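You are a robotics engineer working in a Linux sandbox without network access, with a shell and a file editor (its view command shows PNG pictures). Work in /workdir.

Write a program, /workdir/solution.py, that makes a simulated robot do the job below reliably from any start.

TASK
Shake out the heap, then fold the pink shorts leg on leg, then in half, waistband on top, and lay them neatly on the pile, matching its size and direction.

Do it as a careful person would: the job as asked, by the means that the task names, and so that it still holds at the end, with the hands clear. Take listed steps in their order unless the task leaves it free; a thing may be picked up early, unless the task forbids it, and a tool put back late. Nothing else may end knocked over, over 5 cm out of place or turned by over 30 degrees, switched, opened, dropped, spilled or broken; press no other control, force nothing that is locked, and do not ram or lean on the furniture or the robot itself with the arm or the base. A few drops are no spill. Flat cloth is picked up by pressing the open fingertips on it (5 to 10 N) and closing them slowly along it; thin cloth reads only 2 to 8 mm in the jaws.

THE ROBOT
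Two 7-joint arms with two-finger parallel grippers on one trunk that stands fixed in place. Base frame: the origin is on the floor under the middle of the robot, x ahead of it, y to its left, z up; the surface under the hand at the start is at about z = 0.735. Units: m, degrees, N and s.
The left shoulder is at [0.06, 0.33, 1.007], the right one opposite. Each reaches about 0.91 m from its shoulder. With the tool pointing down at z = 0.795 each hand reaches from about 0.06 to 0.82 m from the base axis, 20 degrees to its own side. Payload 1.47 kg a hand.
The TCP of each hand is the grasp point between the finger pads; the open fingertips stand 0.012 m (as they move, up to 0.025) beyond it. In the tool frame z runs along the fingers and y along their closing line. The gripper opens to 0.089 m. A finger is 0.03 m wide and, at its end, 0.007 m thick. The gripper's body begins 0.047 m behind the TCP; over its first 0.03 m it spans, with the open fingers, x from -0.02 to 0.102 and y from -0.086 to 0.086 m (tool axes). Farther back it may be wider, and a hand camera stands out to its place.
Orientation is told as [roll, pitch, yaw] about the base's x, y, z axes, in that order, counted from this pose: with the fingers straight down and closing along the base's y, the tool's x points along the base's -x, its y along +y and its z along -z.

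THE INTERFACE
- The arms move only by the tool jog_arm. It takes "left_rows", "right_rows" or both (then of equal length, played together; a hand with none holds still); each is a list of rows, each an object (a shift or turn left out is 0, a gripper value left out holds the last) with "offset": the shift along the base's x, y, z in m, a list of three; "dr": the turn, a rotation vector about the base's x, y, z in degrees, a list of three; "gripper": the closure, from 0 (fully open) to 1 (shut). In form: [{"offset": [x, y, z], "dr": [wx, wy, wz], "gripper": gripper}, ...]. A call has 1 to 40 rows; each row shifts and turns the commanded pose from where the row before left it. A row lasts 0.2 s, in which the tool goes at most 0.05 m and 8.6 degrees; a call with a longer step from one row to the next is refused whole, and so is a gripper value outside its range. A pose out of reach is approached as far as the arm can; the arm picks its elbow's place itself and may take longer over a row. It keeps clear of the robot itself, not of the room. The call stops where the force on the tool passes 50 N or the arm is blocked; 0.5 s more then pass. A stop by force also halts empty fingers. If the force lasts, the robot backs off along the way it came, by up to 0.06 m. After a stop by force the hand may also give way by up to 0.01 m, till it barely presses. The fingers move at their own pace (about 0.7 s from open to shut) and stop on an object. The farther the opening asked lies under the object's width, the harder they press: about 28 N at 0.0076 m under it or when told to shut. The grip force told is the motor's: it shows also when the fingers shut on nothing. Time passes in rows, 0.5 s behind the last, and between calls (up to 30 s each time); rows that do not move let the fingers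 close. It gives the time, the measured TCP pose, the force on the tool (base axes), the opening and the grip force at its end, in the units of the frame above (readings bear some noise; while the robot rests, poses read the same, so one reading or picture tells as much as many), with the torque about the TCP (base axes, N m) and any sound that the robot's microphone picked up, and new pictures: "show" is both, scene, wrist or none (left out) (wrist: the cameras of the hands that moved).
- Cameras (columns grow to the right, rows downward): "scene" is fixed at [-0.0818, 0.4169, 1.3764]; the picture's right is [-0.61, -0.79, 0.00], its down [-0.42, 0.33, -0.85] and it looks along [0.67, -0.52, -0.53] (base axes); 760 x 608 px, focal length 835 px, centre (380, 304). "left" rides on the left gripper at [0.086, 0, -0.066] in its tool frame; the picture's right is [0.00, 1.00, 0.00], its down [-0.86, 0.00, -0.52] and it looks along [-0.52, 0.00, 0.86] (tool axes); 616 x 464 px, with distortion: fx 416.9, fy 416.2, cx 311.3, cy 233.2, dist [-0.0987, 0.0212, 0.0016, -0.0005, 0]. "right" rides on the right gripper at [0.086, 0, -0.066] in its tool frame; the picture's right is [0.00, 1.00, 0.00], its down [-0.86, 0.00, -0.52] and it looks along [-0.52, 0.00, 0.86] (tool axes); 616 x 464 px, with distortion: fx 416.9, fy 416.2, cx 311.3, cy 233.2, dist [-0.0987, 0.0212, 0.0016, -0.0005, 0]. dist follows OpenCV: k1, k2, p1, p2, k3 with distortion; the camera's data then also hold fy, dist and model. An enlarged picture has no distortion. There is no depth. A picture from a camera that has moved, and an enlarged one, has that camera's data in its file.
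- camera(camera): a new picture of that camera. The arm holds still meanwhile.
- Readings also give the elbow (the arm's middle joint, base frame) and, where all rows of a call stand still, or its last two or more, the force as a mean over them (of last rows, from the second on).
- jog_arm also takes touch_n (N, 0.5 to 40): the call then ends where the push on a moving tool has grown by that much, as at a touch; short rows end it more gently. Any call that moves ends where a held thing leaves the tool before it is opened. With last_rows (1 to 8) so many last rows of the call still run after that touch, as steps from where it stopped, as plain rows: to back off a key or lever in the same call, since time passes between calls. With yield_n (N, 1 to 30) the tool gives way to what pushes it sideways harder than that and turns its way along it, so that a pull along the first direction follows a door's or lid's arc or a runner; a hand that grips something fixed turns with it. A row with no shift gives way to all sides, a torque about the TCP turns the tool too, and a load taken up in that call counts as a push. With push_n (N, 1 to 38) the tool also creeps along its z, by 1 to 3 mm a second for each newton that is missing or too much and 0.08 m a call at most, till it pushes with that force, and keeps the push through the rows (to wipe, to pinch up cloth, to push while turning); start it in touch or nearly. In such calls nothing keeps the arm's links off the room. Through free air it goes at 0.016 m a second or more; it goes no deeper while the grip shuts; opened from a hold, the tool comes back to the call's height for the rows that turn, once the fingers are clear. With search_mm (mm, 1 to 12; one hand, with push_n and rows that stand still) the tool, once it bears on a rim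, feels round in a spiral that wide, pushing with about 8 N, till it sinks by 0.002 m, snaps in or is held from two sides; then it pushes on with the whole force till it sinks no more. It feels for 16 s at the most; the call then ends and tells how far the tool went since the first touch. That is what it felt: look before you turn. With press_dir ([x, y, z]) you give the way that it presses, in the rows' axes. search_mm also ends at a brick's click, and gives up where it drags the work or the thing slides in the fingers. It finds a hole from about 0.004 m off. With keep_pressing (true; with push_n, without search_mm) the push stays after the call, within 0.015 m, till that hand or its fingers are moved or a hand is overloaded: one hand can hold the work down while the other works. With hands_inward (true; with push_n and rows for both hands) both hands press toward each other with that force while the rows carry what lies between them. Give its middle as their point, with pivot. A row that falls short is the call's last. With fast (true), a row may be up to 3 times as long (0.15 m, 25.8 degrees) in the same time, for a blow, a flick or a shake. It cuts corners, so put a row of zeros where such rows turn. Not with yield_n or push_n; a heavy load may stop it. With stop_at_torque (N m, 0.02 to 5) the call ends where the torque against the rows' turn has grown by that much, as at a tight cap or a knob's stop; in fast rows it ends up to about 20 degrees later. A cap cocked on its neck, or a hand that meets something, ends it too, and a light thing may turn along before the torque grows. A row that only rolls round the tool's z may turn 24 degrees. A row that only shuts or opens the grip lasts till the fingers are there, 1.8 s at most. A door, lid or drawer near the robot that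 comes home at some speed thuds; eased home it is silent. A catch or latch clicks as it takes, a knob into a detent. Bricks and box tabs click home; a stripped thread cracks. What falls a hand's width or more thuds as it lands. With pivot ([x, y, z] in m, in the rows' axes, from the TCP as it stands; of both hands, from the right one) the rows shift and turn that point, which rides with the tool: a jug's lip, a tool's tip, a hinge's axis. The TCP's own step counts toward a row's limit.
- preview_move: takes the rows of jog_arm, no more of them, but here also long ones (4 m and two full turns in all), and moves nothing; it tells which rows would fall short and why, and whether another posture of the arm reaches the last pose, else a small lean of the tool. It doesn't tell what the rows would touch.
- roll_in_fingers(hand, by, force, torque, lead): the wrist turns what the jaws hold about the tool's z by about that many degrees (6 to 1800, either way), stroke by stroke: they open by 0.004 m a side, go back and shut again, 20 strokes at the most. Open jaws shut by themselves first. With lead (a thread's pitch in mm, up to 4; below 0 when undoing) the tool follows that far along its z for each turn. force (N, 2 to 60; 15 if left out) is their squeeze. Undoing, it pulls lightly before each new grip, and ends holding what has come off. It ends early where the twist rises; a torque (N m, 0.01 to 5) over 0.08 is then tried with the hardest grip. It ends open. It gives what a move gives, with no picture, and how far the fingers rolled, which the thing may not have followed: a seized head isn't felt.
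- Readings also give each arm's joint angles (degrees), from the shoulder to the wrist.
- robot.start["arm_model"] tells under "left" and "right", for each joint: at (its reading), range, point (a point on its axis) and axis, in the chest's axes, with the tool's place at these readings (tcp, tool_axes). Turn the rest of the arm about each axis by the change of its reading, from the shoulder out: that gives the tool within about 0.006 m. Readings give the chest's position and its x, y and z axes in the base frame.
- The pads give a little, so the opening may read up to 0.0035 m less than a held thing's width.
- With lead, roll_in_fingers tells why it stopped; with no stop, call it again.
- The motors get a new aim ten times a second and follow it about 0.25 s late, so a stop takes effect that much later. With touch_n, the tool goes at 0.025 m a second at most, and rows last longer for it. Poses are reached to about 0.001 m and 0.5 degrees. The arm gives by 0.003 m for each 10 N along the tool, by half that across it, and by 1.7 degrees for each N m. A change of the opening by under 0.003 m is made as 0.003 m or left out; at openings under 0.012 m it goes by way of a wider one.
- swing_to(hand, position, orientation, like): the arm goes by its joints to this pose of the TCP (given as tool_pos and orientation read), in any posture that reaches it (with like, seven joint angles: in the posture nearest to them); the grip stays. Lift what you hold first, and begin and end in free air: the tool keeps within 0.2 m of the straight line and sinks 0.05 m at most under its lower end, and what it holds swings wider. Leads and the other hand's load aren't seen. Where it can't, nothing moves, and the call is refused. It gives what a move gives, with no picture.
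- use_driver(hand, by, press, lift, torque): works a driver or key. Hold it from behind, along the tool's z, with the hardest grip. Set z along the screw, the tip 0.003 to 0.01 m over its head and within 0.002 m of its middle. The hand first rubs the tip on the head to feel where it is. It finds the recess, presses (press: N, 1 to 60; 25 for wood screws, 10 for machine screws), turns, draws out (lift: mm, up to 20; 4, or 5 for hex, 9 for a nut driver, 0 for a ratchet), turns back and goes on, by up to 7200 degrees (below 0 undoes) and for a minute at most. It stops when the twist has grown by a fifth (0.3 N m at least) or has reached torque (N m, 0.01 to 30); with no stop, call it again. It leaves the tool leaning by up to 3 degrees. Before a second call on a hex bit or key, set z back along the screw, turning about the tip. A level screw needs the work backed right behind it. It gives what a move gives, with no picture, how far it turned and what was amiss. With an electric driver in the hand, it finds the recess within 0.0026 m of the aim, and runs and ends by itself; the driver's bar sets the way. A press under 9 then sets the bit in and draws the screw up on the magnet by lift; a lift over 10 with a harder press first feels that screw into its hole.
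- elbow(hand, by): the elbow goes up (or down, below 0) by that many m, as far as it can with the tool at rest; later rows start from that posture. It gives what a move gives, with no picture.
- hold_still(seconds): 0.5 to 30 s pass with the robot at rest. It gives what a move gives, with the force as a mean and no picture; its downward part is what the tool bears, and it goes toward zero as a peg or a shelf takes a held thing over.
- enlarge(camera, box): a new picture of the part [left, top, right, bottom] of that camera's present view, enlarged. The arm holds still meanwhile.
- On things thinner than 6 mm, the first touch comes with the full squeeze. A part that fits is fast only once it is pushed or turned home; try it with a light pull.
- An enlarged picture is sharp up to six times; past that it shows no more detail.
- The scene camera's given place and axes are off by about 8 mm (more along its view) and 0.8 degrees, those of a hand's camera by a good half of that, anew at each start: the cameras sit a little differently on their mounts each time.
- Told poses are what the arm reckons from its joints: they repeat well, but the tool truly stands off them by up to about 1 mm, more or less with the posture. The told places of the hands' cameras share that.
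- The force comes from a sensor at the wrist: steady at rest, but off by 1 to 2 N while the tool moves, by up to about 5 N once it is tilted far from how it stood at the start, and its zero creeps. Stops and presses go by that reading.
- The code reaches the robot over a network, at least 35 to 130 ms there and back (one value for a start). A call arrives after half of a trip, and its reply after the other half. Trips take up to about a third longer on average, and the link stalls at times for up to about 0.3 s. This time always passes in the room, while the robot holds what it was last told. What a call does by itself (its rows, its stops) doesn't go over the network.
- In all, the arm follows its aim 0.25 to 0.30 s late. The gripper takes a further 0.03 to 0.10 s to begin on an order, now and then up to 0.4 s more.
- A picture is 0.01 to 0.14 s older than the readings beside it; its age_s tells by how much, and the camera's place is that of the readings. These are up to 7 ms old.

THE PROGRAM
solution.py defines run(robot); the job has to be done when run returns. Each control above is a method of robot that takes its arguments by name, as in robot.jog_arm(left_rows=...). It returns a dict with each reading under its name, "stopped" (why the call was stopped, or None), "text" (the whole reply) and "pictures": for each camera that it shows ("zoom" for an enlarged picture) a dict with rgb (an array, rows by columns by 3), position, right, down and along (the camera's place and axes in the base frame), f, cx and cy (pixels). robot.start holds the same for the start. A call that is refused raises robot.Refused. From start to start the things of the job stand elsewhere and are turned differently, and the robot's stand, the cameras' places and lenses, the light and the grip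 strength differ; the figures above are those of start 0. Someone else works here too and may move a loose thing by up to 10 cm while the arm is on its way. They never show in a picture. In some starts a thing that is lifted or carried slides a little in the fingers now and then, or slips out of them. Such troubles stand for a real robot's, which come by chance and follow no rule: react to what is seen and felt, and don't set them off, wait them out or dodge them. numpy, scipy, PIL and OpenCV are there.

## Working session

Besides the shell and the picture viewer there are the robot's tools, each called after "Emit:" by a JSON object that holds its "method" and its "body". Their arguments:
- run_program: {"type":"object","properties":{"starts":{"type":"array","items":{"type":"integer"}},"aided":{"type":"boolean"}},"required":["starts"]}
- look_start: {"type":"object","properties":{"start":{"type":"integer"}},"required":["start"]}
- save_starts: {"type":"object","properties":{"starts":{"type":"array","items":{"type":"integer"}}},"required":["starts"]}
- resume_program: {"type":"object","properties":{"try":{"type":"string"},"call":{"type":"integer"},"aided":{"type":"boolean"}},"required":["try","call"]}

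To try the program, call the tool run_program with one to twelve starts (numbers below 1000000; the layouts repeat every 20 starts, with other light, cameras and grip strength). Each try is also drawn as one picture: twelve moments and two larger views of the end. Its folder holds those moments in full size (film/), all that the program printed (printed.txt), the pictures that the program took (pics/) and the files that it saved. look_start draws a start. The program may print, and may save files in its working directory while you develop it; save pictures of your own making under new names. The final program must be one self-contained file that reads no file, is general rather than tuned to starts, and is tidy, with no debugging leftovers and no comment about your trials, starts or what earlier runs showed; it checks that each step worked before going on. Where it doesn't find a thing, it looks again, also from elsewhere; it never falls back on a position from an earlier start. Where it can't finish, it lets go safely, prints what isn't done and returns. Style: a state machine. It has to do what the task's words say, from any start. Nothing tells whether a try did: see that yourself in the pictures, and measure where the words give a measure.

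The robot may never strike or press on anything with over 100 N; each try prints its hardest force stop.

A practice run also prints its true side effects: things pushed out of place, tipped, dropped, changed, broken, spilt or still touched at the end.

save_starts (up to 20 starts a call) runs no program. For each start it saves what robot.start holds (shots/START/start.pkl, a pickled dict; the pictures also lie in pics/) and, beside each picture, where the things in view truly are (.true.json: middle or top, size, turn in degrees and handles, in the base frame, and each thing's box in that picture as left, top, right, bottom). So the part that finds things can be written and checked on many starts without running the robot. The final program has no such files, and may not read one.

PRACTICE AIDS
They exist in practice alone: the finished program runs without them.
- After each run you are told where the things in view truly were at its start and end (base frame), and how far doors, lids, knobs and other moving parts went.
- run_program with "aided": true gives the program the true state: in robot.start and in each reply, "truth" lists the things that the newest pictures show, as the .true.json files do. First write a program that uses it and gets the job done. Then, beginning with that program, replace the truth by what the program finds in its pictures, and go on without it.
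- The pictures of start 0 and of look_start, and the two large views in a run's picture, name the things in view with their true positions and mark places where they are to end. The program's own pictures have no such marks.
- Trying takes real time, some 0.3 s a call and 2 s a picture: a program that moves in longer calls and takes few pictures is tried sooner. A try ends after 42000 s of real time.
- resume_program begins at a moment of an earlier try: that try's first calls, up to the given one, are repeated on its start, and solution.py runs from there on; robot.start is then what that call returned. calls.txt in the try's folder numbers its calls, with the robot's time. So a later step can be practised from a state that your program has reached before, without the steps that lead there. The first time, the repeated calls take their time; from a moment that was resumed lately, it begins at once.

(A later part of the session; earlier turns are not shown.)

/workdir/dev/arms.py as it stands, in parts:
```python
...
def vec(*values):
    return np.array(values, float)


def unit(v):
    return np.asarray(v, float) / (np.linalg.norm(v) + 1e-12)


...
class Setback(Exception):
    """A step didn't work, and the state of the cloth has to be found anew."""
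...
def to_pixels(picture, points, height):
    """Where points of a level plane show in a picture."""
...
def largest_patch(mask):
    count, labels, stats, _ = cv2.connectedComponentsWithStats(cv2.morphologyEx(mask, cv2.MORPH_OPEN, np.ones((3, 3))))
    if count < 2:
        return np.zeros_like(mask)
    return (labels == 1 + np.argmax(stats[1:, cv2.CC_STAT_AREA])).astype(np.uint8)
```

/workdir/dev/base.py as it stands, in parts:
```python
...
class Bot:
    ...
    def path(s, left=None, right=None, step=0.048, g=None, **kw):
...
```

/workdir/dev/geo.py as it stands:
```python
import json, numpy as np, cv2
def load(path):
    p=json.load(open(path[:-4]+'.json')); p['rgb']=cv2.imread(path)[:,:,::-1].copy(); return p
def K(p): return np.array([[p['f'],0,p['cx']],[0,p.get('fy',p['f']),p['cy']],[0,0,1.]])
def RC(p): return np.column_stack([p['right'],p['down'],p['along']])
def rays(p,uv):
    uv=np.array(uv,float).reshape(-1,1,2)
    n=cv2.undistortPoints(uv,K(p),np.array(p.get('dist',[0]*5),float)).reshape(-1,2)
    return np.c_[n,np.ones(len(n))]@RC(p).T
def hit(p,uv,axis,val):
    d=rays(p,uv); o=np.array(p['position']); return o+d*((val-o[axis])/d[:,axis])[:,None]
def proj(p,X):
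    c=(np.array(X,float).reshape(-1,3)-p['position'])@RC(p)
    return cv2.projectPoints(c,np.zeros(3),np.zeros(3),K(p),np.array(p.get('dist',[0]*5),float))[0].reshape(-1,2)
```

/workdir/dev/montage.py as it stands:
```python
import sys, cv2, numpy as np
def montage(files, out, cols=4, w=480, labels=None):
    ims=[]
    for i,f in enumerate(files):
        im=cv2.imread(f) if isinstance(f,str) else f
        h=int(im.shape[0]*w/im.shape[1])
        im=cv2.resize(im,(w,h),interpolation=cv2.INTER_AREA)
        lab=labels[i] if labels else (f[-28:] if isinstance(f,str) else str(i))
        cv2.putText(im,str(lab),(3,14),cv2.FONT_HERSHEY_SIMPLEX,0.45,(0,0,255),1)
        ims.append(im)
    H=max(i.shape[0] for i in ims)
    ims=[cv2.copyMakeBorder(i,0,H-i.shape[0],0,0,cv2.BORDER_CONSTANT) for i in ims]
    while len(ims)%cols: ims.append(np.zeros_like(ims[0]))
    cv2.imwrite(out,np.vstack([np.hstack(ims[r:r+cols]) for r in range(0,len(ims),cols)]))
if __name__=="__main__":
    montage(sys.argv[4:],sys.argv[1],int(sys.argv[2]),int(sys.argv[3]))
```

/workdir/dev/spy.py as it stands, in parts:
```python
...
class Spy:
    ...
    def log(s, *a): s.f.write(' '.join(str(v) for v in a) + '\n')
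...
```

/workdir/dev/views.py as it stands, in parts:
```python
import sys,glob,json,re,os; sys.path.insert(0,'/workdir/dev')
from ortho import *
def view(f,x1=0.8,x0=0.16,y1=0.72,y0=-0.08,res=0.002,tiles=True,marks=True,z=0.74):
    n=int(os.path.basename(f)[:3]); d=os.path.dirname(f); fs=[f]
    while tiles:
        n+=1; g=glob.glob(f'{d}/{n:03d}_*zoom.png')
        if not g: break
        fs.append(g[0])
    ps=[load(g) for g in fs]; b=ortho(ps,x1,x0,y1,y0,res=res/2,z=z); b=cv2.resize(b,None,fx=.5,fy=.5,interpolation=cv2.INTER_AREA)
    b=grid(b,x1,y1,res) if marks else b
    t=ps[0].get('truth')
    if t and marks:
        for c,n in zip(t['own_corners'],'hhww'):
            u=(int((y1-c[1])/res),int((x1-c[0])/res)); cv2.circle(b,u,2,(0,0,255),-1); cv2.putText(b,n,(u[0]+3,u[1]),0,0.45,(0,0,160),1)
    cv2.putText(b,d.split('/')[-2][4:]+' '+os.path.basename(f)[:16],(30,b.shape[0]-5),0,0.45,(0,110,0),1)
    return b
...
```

View /tmp/a.jpg

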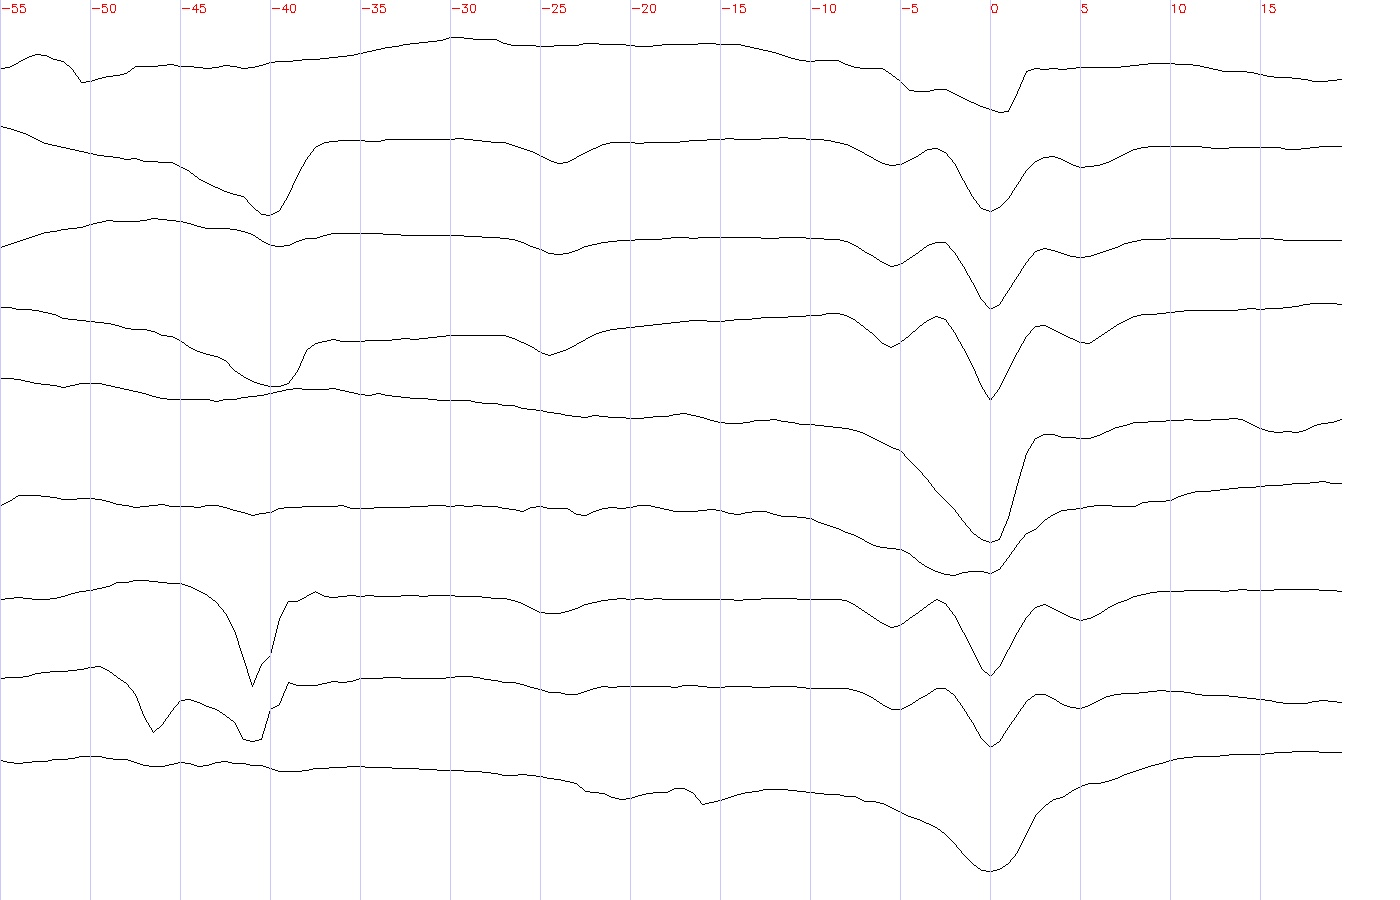

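```bash
cd /workdir && cat > dev/sight.py <<'E'


CELL = 0.001
MAP_CORNER = vec(0.86, 0.92)
MAP_SIZE = (740, 1460)
BAND_WIDTH = 0.039


def to_cells(points):
    return ((MAP_CORNER - points) / CELL)[..., ::-1]


def to_places(cells):
    return MAP_CORNER - np.asarray(cells, float)[..., ::-1] * CELL


class Plan:
    """The table seen from straight above, put together from a picture and its enlargements."""

    def __init__(self, pictures, height, colour_test=is_pink):
        self.rgb = np.zeros(MAP_SIZE + (3,), np.uint8)
        self.shade = np.zeros(MAP_SIZE, np.float32)
        rows, columns = np.mgrid[1.5:MAP_SIZE[0]:4, 1.5:MAP_SIZE[1]:4]
        places = to_places(np.dstack([columns, rows]))
        for picture in pictures:
            pixels = to_pixels(picture, places, height).reshape(places.shape).astype(np.float32)
            pixels = cv2.resize(pixels, MAP_SIZE[::-1])
            seen = cv2.inRange(pixels, (2, 2), tuple(float(v - 3) for v in picture["rgb"].shape[1::-1])) > 0
            rgb = cv2.remap(picture["rgb"], pixels, None, cv2.INTER_CUBIC)[seen].astype(np.float32)
            if picture is not pictures[0] and seen.any():
                rgb *= self.rgb[seen].mean(0) / rgb.mean(0)
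            self.rgb[seen] = np.clip(rgb, 0, 255)
            self.shade[seen] = np.log(rgb.sum(1) + 10)
        patch = largest_patch(cv2.morphologyEx(colour_test(self.rgb), cv2.MORPH_CLOSE, np.ones((5, 5))))
        outlines = cv2.findContours(patch, cv2.RETR_EXTERNAL, cv2.CHAIN_APPROX_NONE)[0]
        if not outlines or len(outlines[0]) < 200:
            raise Setback("nothing of that colour is in view")
        self.mask = cv2.drawContours(patch, outlines, 0, 1, cv2.FILLED)
        self.outline = to_places(outlines[0][:, 0])
        self.points = to_places(np.argwhere(self.mask[::3, ::3])[:, ::-1] * 3)
        self.area = float(self.mask.sum()) * CELL ** 2

    def covers(self, places):
        columns, rows = np.moveaxis(np.round(to_cells(places)).astype(int), -1, 0)
        return self.mask[np.clip(rows, 0, MAP_SIZE[0] - 1), np.clip(columns, 0, MAP_SIZE[1] - 1)] > 0

    def farthest(self, way):
        return self.outline[np.argmax(self.outline @ way)]

    def inward(self, place, radius=0.06):
        """The direction from a place on the outline into the cloth."""
        return unit(self.points[np.linalg.norm(self.points - place, axis=1) < radius].mean(0) - place)

    def edge_from(self, place, way, limit=0.4):
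        """Where a walk from a place leaves the cloth, or None."""
        walk = place + np.outer(np.arange(0, limit, CELL), way)
        outside = ~self.covers(walk)
        return walk[np.argmax(outside)] if outside.any() else None

    def band_marks(self):
        """Points of the waistband's seam, each with the direction toward the band's free edge.

        The seam is a dark line between two rows of stitches. A third row, 24 mm to one side,
        tells it from the other seams."""
        inner = cv2.erode(self.mask, np.ones((5, 5)))
        (column, row), radius = cv2.minEnclosingCircle(cv2.findNonZero(inner))
        size = int(2 * radius) + 60
        marks = []
        for angle in range(0, 180, 6):
            turn = cv2.getRotationMatrix2D((column, row), angle, 1.0)
            turn[:, 2] += size / 2 - vec(column, row)
            shade = cv2.GaussianBlur(cv2.warpAffine(self.shade, turn, (size, size)), (0, 0), 4.5, sigmaY=0.4)
            line = cv2.filter2D(shade, -1, np.float32([1, 1, 0, -4, 0, 1, 1])[:, None] / 4)
            line *= cv2.warpAffine(inner, turn, (size, size))
            side = cv2.dilate(line, np.ones((2, 1)))
            seam = np.minimum(line / 2.5, np.minimum(np.roll(side, 5, 0), np.roll(side, -6, 0)))
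            seam *= line == cv2.dilate(line, np.ones((13, 1)))
            stitches = cv2.dilate(line, np.ones((5, 1)))
            rough = cv2.dilate(abs(line), np.ones((7, 1)))
            back = cv2.invertAffineTransform(turn)
            for sign in (1, -1):
                third = np.roll(stitches, -24 * sign, 0)
                found = (seam > 0.012) & (third > 0.016) & (third < 0.08) & (np.roll(rough, -15 * sign, 0) < 0.6 * third)
                cells = np.argwhere(found)[:, ::-1] @ back[:, :2].T + back[:, 2]
                marks += [(*place, *(-sign * back[::-1, 1])) for place in to_places(cells)]
        return np.reshape(marks, (-1, 4))
E
cat > dev/lib.py <<'E'
import sys,glob,os,json,time; sys.path.insert(0,'/workdir/dev')
from geo import load
exec(open('/workdir/dev/arms.py').read()); exec(open('/workdir/dev/sight.py').read())
def tiles(f):
    n=int(os.path.basename(f)[:3]); d=os.path.dirname(f); fs=[f]
    while True:
        n+=1; g=glob.glob(f'{d}/{n:03d}_*zoom.png')+glob.glob(f'{d}/{n:03d}_tile_*.png')
        if not g: break
        fs.append(g[0])
    return [load(g) for g in fs]
def px(p): return tuple(int(round(v)) for v in to_cells(np.array(p[:2],float)))
def dot(im,p,c,r=5): cv2.circle(im,px(p),r,c,-1)
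def seg(im,p,q,c,w=2): cv2.line(im,px(p),px(q),c,w)
def crop(im,label,x1=0.8,x0=0.16,y1=0.74,y0=-0.06,k=0.4):
    a=px((x1,y1)); b=px((x0,y0)); o=cv2.resize(im[a[1]:b[1],a[0]:b[0]],None,fx=k,fy=k,interpolation=cv2.INTER_AREA)
    for i,l in enumerate(label.split('\n')[::-1]): cv2.putText(o,l,(3,o.shape[0]-5-14*i),0,0.42,(0,255,0),1)
    return o
def name(f): return f.split('/')[1].replace('_start',':')+' '+os.path.basename(f)[:3]
def sheet(ims,cols,out='/tmp/a.jpg'):
    ims=list(ims)
    while len(ims)%cols: ims.append(ims[0]*0)
    cv2.imwrite(out,np.vstack([np.hstack(ims[i:i+cols]) for i in range(0,len(ims),cols)])[:,:,::-1])
E
cat > /tmp/b.py <<'E'
import sys; sys.path.insert(0,'/workdir/dev')
from lib import *
ims=[]
for f in sys.argv[1:]:
    ps=tiles(f); t0=time.time(); P=Plan(ps,0.742); t1=time.time(); M=P.band_marks(); t2=time.time()
    im=P.rgb.copy()
    for m in M[::2]: seg(im,m[:2],m[:2]+m[2:]*0.015,(255,255,0),1)
    if ps[0].get('truth'):
        for c in ps[0]['truth']['own_corners'][2:]: dot(im,c,(0,0,255))
    ims.append(crop(im,name(f)+' %d'%len(M)))
print(t1-t0,t2-t1); sheet(ims,5)
E
(for s in 0 1 2 3 4 5 7 10 11 12 14 15; do ls runs/010_start$s/my/*inspect.survey_left.png | head -1; done; ls runs/010_start14/my/*inspect.survey_left.png | sed -n 2,5p; ls runs/010_start0/my/*inspect.survey_left.png | sed -n 3,4p; ls runs/010_start2/my/*inspect.survey_left.png | sed -n 3p;  ls runs/010_start15/my/*inspect.survey_left.png | sed -n 4p) > /tmp/l.txt; python3 /tmp/b.py $(cat /tmp/l.txt)
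```

```text
0.18828201293945312 4.3142619132995605
```

View /tmp/a.jpg

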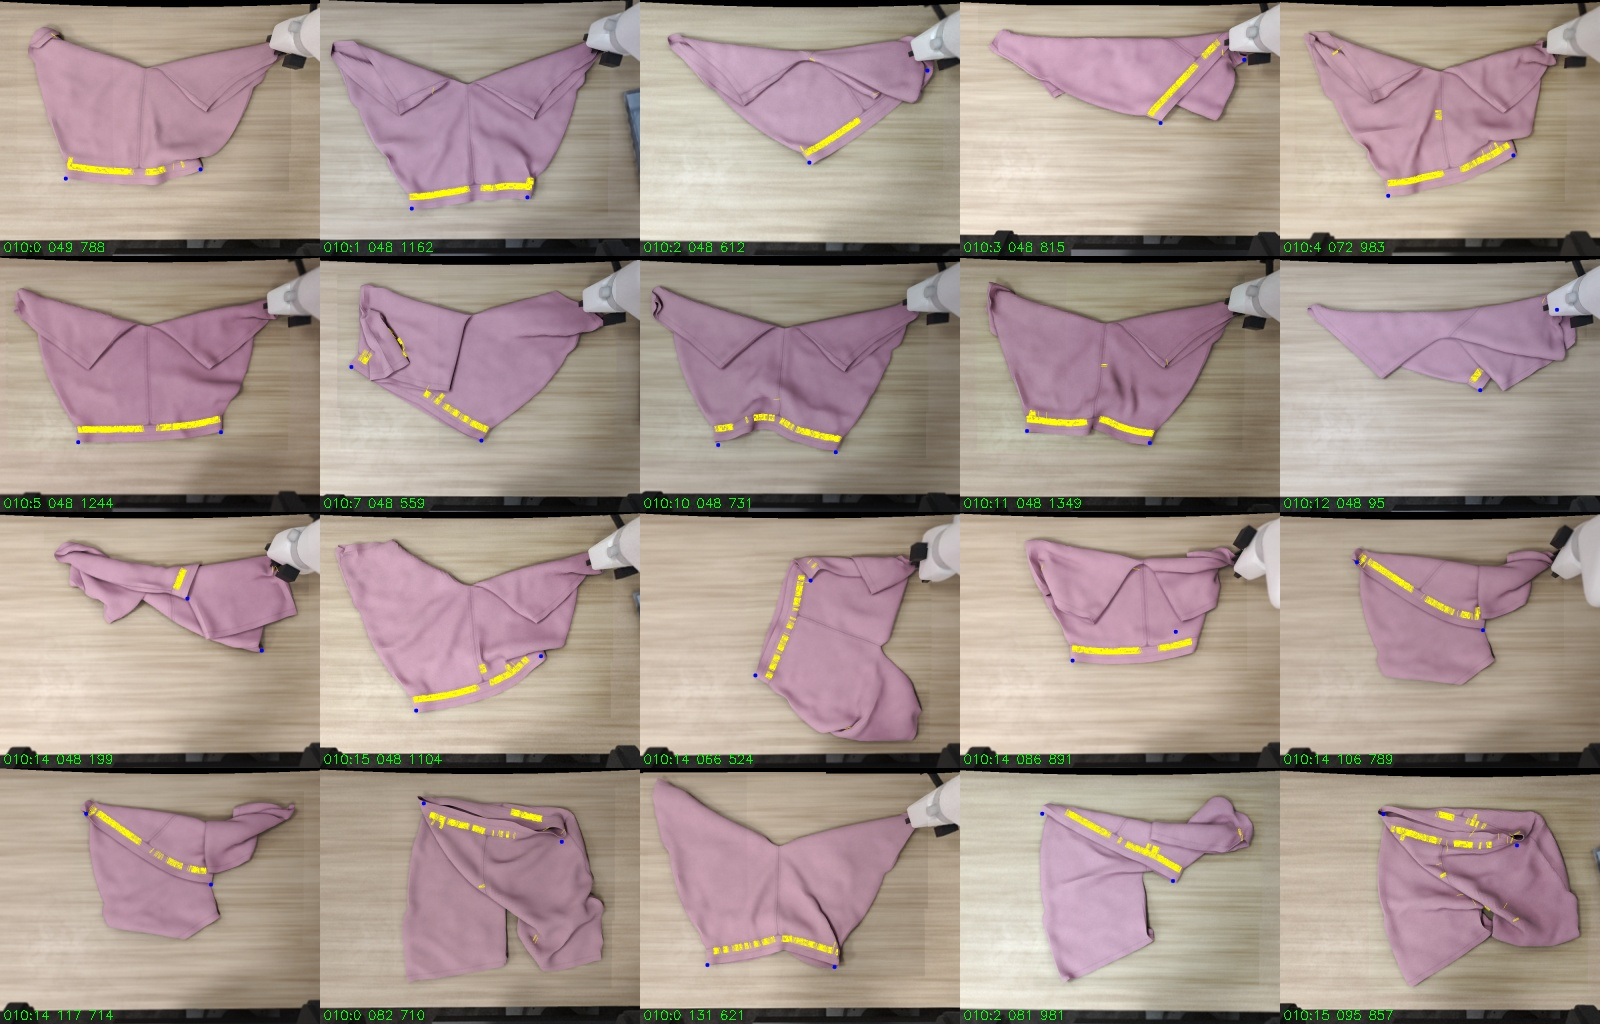

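```bash
cd /workdir && python3 dev/montage.py /tmp/a.jpg 4 400 $(for s in 2 3 12 7 14 5; do ls runs/010_start$s/my/*take_other.survey_right.png | head -1;  ls runs/010_start$s/my/*spread.carry_scene.png | head -1; done)
```

```text
(no output)
```

View /tmp/a.jpg

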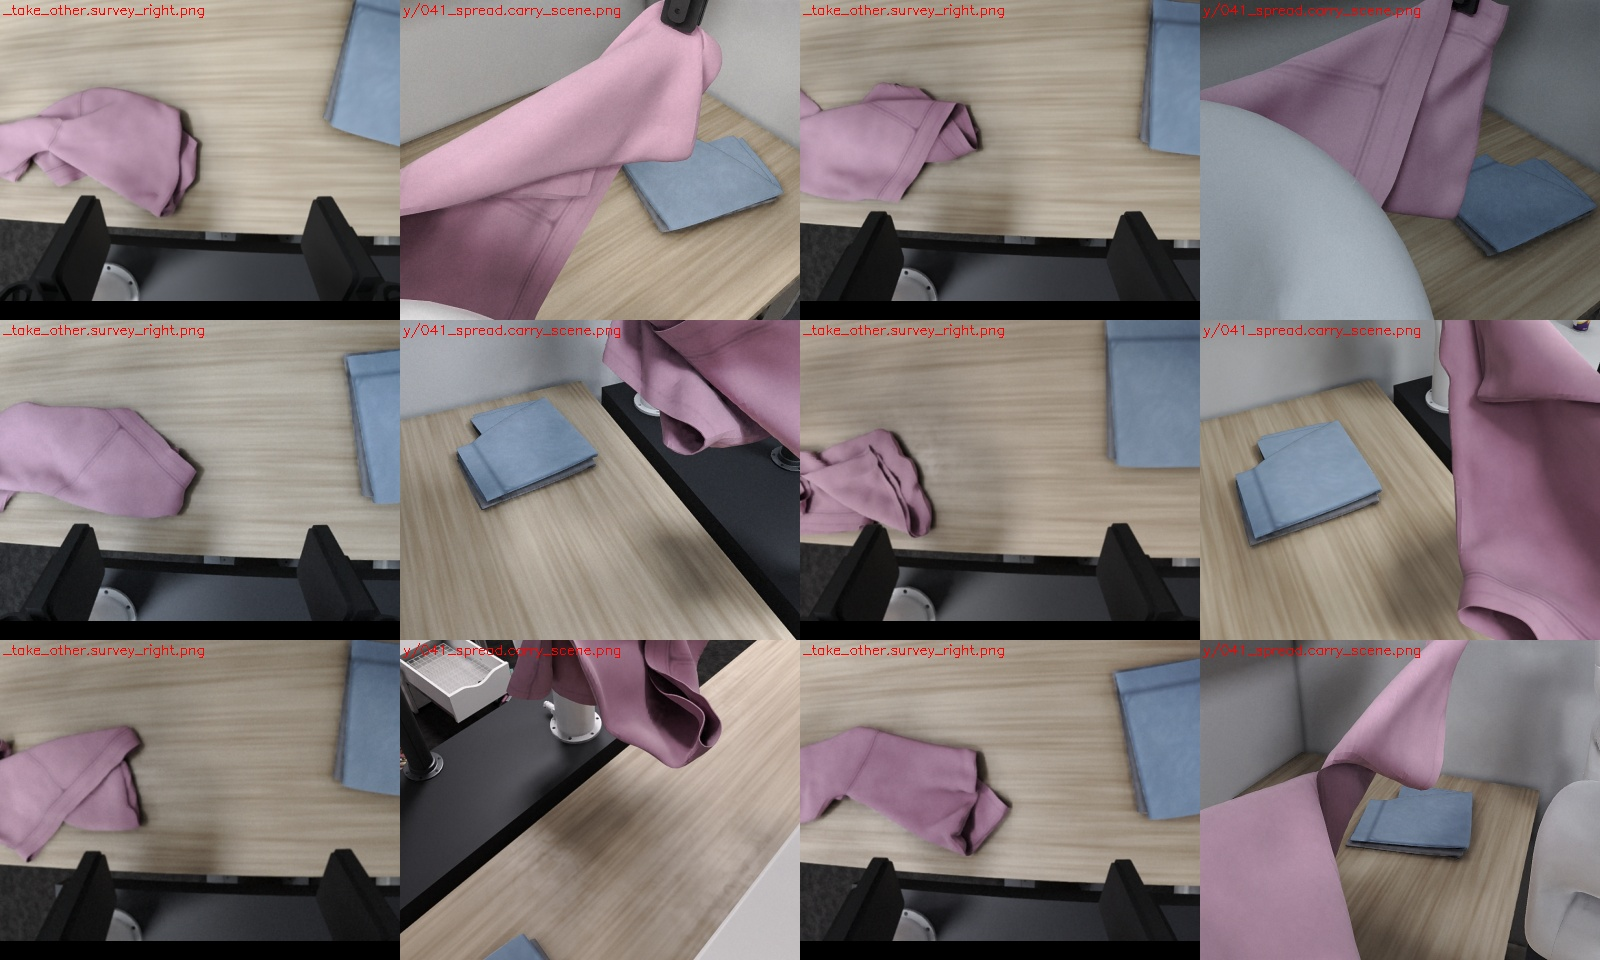

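```bash
cd /workdir && cat > /tmp/c.py <<'E'
import sys; sys.path.insert(0,'/workdir/dev')
from lib import *
ims=[]
for f in sys.argv[1:]:
    ps=tiles(f); P=Plan(ps,0.745); im=P.rgb.copy(); e=P.farthest(vec(0,-1)); d=P.inward(e)
    seg(im,e,e+d*0.05,(0,255,0),1)
    for c,k in zip(ps[0]['truth']['own_corners'],'hhww'): dot(im,c,(0,0,255) if k=='w' else (255,0,0),3); cv2.putText(im,k+'%d'%((c[2]-0.735)*1000),px(c),0,0.45,(0,0,0),1)
    o=crop(im,name(f),e[0]+0.13,e[0]-0.13,e[1]+0.22,e[1]-0.045,1.0)
    ims.append(cv2.resize(o,(265,260)))
sheet(ims,6)
E
python3 /tmp/c.py runs/010_start*/my/*take_other.survey_right.png runs/006_start*/my/*held_right.png
```

```text
(no output)
```

View /tmp/a.jpg

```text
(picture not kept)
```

```bash
cd /workdir && cat dev/pinches.py; python3 dev/pinches.py 'fold_legs|take_waist' runs/010_start* | cut -c1-170
```

```text
import sys,re,ast
for f in sys.argv[2:]:
    bl=re.split(r'\n(?=#)',open(f+'/log.txt').read()); prev=None; out=[]
    for b in bl:
        ls=b.split('\n')
        if len(ls)<3 or not ls[1].startswith('    l'): continue
        H={}
        for l in ls[1:3]:
            m=re.match(r'    ([lr]) (\[.*?\]) (\[.*?\]) w (\S+) F (\[.*?\])',l); H[m[1]]=(ast.literal_eval(m[2]),ast.literal_eval(m[3]),float(m[4]),ast.literal_eval(m[5]))
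        t=float(re.search(r't=([\d.]+)',ls[0])[1])
        if prev and re.search(sys.argv[1],ls[0]):
            for h in 'lr':
                if prev[0][h][2]>0.03>H[h][2]: out.append('%s %s %s %.3f %.3f %.4f %s w=%.1f Fz=%.1f dt=%.1f'%(*ls[0].split()[:2],h,*H[h][0],H[h][1],H[h][2]*1000,H[h][3][2],t-prev[1]))
        prev=(H,t)
    print('==',f); print('\n'.join(out))
== runs/010_start0
#67 take_waist.pinch l 0.395 0.556 0.7632 [85, 0, 0] w=4.6 Fz=5.1 dt=2.1
#67 take_waist.pinch r 0.408 0.267 0.7652 [-76, 0, 0] w=2.1 Fz=6.4 dt=2.1
#149 take_waist.pinch l 0.349 0.563 0.7662 [102, 0, 0] w=2.1 Fz=11.4 dt=2.1
#149 take_waist.pinch r 0.336 0.263 0.7645 [-108, 0, 0] w=2.8 Fz=6.6 dt=2.1
#171 fold_legs.pinch l 0.236 0.525 0.7667 [180, -8, 0] w=3.2 Fz=2.6 dt=2.1
#183 fold_legs.pinch l 0.658 0.345 0.7653 [180, 0, 0] w=0.0 Fz=0.5 dt=2.1
== runs/010_start1
#66 take_waist.pinch l 0.333 0.489 0.7632 [94, 0, 0] w=7.1 Fz=6.8 dt=2.0
#66 take_waist.pinch r 0.352 0.214 0.7632 [-84, 0, 0] w=3.2 Fz=6.6 dt=2.0
#87 fold_legs l 0.282 0.536 0.7682 [180, 0, 0] w=0.0 Fz=0.0 dt=2.7
#87 fold_legs r 0.258 0.075 0.7679 [-180, 0, 0] w=0.0 Fz=0.6 dt=2.7
#99 fold_legs.pinch l 0.275 0.557 0.7646 [180, 0, 0] w=2.3 Fz=4.2 dt=2.0
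#111 fold_legs.pinch l 0.656 0.393 0.7704 [180, 0, 0] w=0.0 Fz=0.2 dt=2.1
#111 fold_legs.pinch r 0.270 0.343 0.7639 [-180, -4, 0] w=0.0 Fz=6.3 dt=2.1
== runs/010_start10
#66 take_waist.pinch l 0.377 0.541 0.7629 [105, 0, 0] w=4.5 Fz=6.2 dt=2.1
#66 take_waist.pinch r 0.349 0.254 0.7634 [-115, 0, 0] w=8.0 Fz=6.0 dt=2.1
#87 fold_legs l 0.271 0.566 0.7691 [180, 0, 0] w=0.0 Fz=-0.2 dt=2.9
#87 fold_legs r 0.249 0.041 0.7688 [-180, 0, 0] w=0.0 Fz=0.2 dt=2.9
#99 fold_legs.pinch l 0.266 0.587 0.7622 [180, 0, 0] w=0.0 Fz=2.4 dt=2.0
== runs/010_start11
#66 take_waist.pinch l 0.400 0.556 0.7642 [92, 0, 0] w=9.9 Fz=8.0 dt=2.0
#66 take_waist.pinch r 0.368 0.278 0.7635 [-103, 0, 0] w=9.9 Fz=6.4 dt=2.0
#88 fold_legs.pinch l 0.247 0.549 0.7651 [180, 0, 0] w=2.4 Fz=6.5 dt=2.6
#88 fold_legs.pinch r 0.238 0.043 0.7639 [-180, 0, 0] w=8.3 Fz=3.6 dt=2.6
#104 fold_legs.pinch l 0.245 0.557 0.7618 [180, 0, 0] w=0.0 Fz=10.5 dt=2.1
== runs/010_start12

== runs/010_start14
#124 take_waist.pinch l 0.691 0.500 0.7675 [232, 0, 0] w=2.9 Fz=5.7 dt=1.9
#124 take_waist.pinch r 0.503 0.243 0.7699 [-139, 5, 4] w=0.0 Fz=0.0 dt=1.9
#138 take_waist.pinch l 0.705 0.490 0.7670 [226, 0, 0] w=3.2 Fz=5.8 dt=1.9
#138 take_waist.pinch r 0.504 0.244 0.7672 [-140, 6, 5] w=0.0 Fz=0.2 dt=1.9
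#152 take_waist.pinch l 0.713 0.479 0.7675 [223, 0, 0] w=2.9 Fz=4.4 dt=2.0
#152 take_waist.pinch r 0.508 0.243 0.7703 [-140, 6, 5] w=0.0 Fz=0.0 dt=2.0
#166 take_waist.pinch l 0.724 0.471 0.7671 [220, 1, 0] w=2.9 Fz=7.6 dt=2.0
#166 take_waist.pinch r 0.509 0.244 0.7718 [-142, 6, 5] w=0.0 Fz=0.1 dt=2.0
#180 take_waist.pinch l 0.728 0.466 0.7656 [218, 0, 0] w=2.9 Fz=6.2 dt=2.0
#180 take_waist.pinch r 0.510 0.247 0.7698 [-143, 6, 5] w=0.0 Fz=-0.2 dt=2.0
== runs/010_start15
#66 take_waist.pinch l 0.344 0.491 0.7633 [101, 0, 0] w=3.3 Fz=6.8 dt=2.1
#66 take_waist.pinch r 0.451 0.219 0.7655 [-233, 0, 0] w=0.0 Fz=4.3 dt=2.1
#80 take_waist.pinch l 0.363 0.492 0.7676 [100, 0, 0] w=2.2 Fz=2.0 dt=2.0
#80 take_waist.pinch r 0.472 0.234 0.7665 [-230, 0, 0] w=2.2 Fz=4.7 dt=2.0
== runs/010_start2
#66 take_waist.pinch l 0.441 0.300 0.7637 [124, 0, 0] w=10.5 Fz=8.7 dt=2.6
#66 take_waist.pinch r 0.640 0.028 0.7689 [-227, 0, 0] w=2.7 Fz=5.5 dt=2.6
#88 take_waist.pinch l 0.695 0.512 0.7687 [63, 0, 0] w=4.9 Fz=6.4 dt=2.1
#88 take_waist.pinch r 0.560 0.213 0.7650 [-90, 0, 12] w=0.0 Fz=2.0 dt=2.1
#102 take_waist.pinch l 0.705 0.510 0.7688 [62, 0, 0] w=5.1 Fz=6.1 dt=2.1
#102 take_waist.pinch r 0.577 0.210 0.7651 [-88, 0, 16] w=0.0 Fz=3.8 dt=2.1
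#116 take_waist.pinch l 0.679 0.526 0.7666 [62, 0, 0] w=4.9 Fz=5.4 dt=2.1
#116 take_waist.pinch r 0.589 0.209 0.7664 [-86, -1, 20] w=0.0 Fz=1.6 dt=2.1
#130 take_waist.pinch l 0.672 0.528 0.7673 [66, 0, 0] w=4.3 Fz=5.8 dt=2.2
#130 take_waist.pinch r 0.598 0.208 0.7667 [-83, -3, 26] w=0.0 Fz=1.3 dt=2.2
#144 take_waist.pinch l 0.668 0.530 0.7677 [67, 0, 0] w=4.3 Fz=5.3 dt=2.1
#144 take_waist.pinch r 0.606 0.207 0.7708 [-80, -6, 32] w=0.0 Fz=-0.4 dt=2.1
== runs/010_start3
#62 take_waist.pinch l 0.530 0.250 0.7621 [140, 1, 0] w=4.0 Fz=8.4 dt=2.0
#62 take_waist.pinch r 0.703 0.009 0.7655 [-70, -9, 25] w=2.9 Fz=4.9 dt=2.0
#84 fold_legs.pinch l 0.299 0.574 0.7703 [180, 0, 0] w=0.0 Fz=-0.3 dt=2.0
== runs/010_start4
#90 take_waist.pinch l 0.354 0.461 0.7628 [100, 0, 0] w=3.2 Fz=6.9 dt=2.0
#90 take_waist.pinch r 0.437 0.192 0.7647 [-64, 0, 0] w=4.8 Fz=7.6 dt=2.0
#111 fold_legs l 0.298 0.562 0.7708 [180, 0, 0] w=0.0 Fz=-0.1 dt=3.4
#111 fold_legs r 0.284 0.053 0.7694 [-180, 0, 0] w=0.0 Fz=-0.1 dt=3.4
#123 fold_legs.pinch l 0.292 0.580 0.7662 [180, 0, 0] w=0.0 Fz=0.2 dt=1.9
== runs/010_start5
#66 take_waist.pinch l 0.377 0.527 0.7645 [90, 0, 0] w=2.7 Fz=7.5 dt=2.0
#66 take_waist.pinch r 0.396 0.213 0.7647 [-82, 0, 0] w=7.6 Fz=8.2 dt=2.0
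#88 fold_legs.pinch l 0.321 0.584 0.7682 [180, 0, 0] w=3.2 Fz=5.5 dt=2.0
#88 fold_legs.pinch r 0.281 0.062 0.7628 [-180, 0, 0] w=4.1 Fz=5.7 dt=2.0
#104 fold_legs.pinch l 0.322 0.619 0.7662 [180, 0, 0] w=2.4 Fz=7.3 dt=2.1
#116 fold_legs.pinch l 0.680 0.459 0.7633 [180, 1, 0] w=7.3 Fz=5.5 dt=2.2
#116 fold_legs.pinch r 0.312 0.306 0.7621 [-180, 0, 0] w=0.0 Fz=6.7 dt=2.2
== runs/010_start7
#66 take_waist.pinch l 0.550 0.624 0.7634 [57, 0, 0] w=1.9 Fz=5.5 dt=2.0
#66 take_waist.pinch r 0.379 0.342 0.7656 [-90, 0, 12] w=3.6 Fz=4.6 dt=2.0
#87 fold_legs l 0.239 0.512 0.7709 [180, -6, -6] w=0.0 Fz=0.5 dt=3.0
#87 fold_legs r 0.273 0.006 0.7696 [-180, 0, 0] w=0.0 Fz=-0.1 dt=3.0
#99 fold_legs.pinch l 0.235 0.530 0.7685 [180, -6, 0] w=2.4 Fz=1.8 dt=2.0
#111 fold_legs.pinch l 0.655 0.405 0.7657 [180, 0, 0] w=3.1 Fz=6.8 dt=2.0
#111 fold_legs.pinch r 0.263 0.284 0.7690 [-180, -14, 0] w=0.0 Fz=-0.2 dt=2.0
```

```bash
cd /workdir && python3 dev/montage.py /tmp/a.jpg 4 400 $(for s in 0 1 5 7; do a=$(ls runs/010_start$s/my/*fold_legs.arc_left.png | head -1); n=$(basename $a | cut -c1-3); n=$((10#$n)); for k in -2 0 3 6; do ls runs/010_start$s/my/$(printf %03d $((n+k)))_*.png | head -1; done; done); for s in 0 1 5 7; do grep -A4 -E '^#[0-9]+ fold_legs.(arc|release)' runs/010_start$s/log.txt | grep -E '^#|^    l|truth' | tail -8 | cut -c1-150; done
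```

```text
#173 fold_legs.arc  t=236.6 real=9101 
    l [0.2489, 0.2731, 0.7701] [180, -22, 0] w 0.0032 F [-0.3, 0.0, 4.7] q [87, -67, -88, 159, -60, 79, 59] e [0.1, 0.6, 1.12]
    truth [[0.225, -0.011, 0.748], [0.217, 0.281, 0.746], [0.677, 0.369, 0.757], [0.691, 0.106, 0.747]] [0.672, 0.284, 0.741] 0.74 0.768 {}
#174 release.set_opening  t=239.5 real=9148 
#176 fold_legs.release  t=241.8 real=9182 
    l [0.249, 0.2165, 0.8695] [180, -22, 0] w 0.0399 F [-0.1, -0.5, 0.3] q [96, -69, -68, 153, -41, 88, 68] e [0.14, 0.59, 1.13]
    truth [[0.225, -0.011, 0.748], [0.218, 0.27, 0.741], [0.677, 0.369, 0.756], [0.691, 0.106, 0.747]] [0.671, 0.284, 0.741] 0.74 0.765 {}
#178 fold_legs.survey  t=243.9 real=9190 
#101 fold_legs.arc  t=125.4 real=4676 
    l [0.2738, 0.3086, 0.7674] [180, -16, 0] w 0.0023 F [0.7, -0.3, 1.1] q [70, -29, -75, 163, -38, 49, 32] e [0.06, 0.47, 1.27]
    truth [[0.244, 0.31, 0.742], [0.234, 0.028, 0.748], [0.676, 0.13, 0.766], [0.676, 0.413, 0.79]] [0.712, 0.289, 0.744] 0.74 0.797 {}
#102 release.set_opening  t=127.5 real=4758 
#104 fold_legs.release  t=129.5 real=4841 
    l [0.2736, 0.2523, 0.8698] [180, -16, 0] w 0.0397 F [0.3, 0.3, -0.8] q [69, -45, -53, 157, -27, 72, 43] e [0.03, 0.52, 1.24]
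    truth [[0.248, 0.312, 0.745], [0.234, 0.028, 0.748], [0.676, 0.13, 0.766], [0.676, 0.416, 0.789]] [0.712, 0.288, 0.744] 0.75 0.797 {}
#106 fold_legs.survey  t=131.2 real=4851 
#106 fold_legs.arc  t=129.7 real=4793 
    l [0.3134, 0.3233, 0.7666] [180, -8, 0] w 0.0024 F [-1.8, 0.5, 9.1] q [-17, -9, 19, 165, 7, 31, -4] e [0.06, 0.31, 1.3]
    truth [[0.289, 0.323, 0.743], [0.268, 0.0, 0.747], [0.708, 0.128, 0.751], [0.709, 0.481, 0.762]] [0.719, 0.314, 0.746] 0.77 0.769 {}
#107 release.set_opening  t=131.9 real=4874 
#109 fold_legs.release  t=134.0 real=4957 
    l [0.3116, 0.2683, 0.8667] [180, -8, -1] w 0.0392 F [0.1, -0.2, 0.0] q [-8, -29, 20, 159, 14, 57, 0] e [-0.04, 0.3, 1.29]
    truth [[0.292, 0.275, 0.739], [0.268, 0.0, 0.747], [0.708, 0.128, 0.751], [0.698, 0.482, 0.766]] [0.717, 0.318, 0.745] 0.76 0.774 {}
#111 fold_legs.survey  t=135.7 real=4968 
#101 fold_legs.arc  t=129.0 real=5493 
    l [0.26, 0.2589, 0.7685] [180, -18, 0] w 0.0024 F [0.6, 0.1, 0.9] q [54, -13, -42, 165, -6, 42, 20] e [0.07, 0.38, 1.3]
    truth [[0.247, -0.046, 0.744], [0.234, 0.26, 0.742], [0.674, 0.426, 0.784], [0.695, 0.118, 0.745]] [0.681, 0.284, 0.741] 0.76 0.784 {}
#102 release.set_opening  t=130.3 real=5557 
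#104 fold_legs.release  t=132.4 real=5667 
    l [0.2599, 0.204, 0.87] [180, -18, 0] w 0.0391 F [0.0, -0.2, 0.5] q [57, -29, -32, 156, -6, 65, 35] e [0.03, 0.44, 1.28]
    truth [[0.247, -0.046, 0.744], [0.236, 0.255, 0.74], [0.674, 0.427, 0.784], [0.695, 0.118, 0.745]] [0.681, 0.284, 0.741] 0.77 0.784 {}
#106 fold_legs.survey  t=134.3 real=5693 
```

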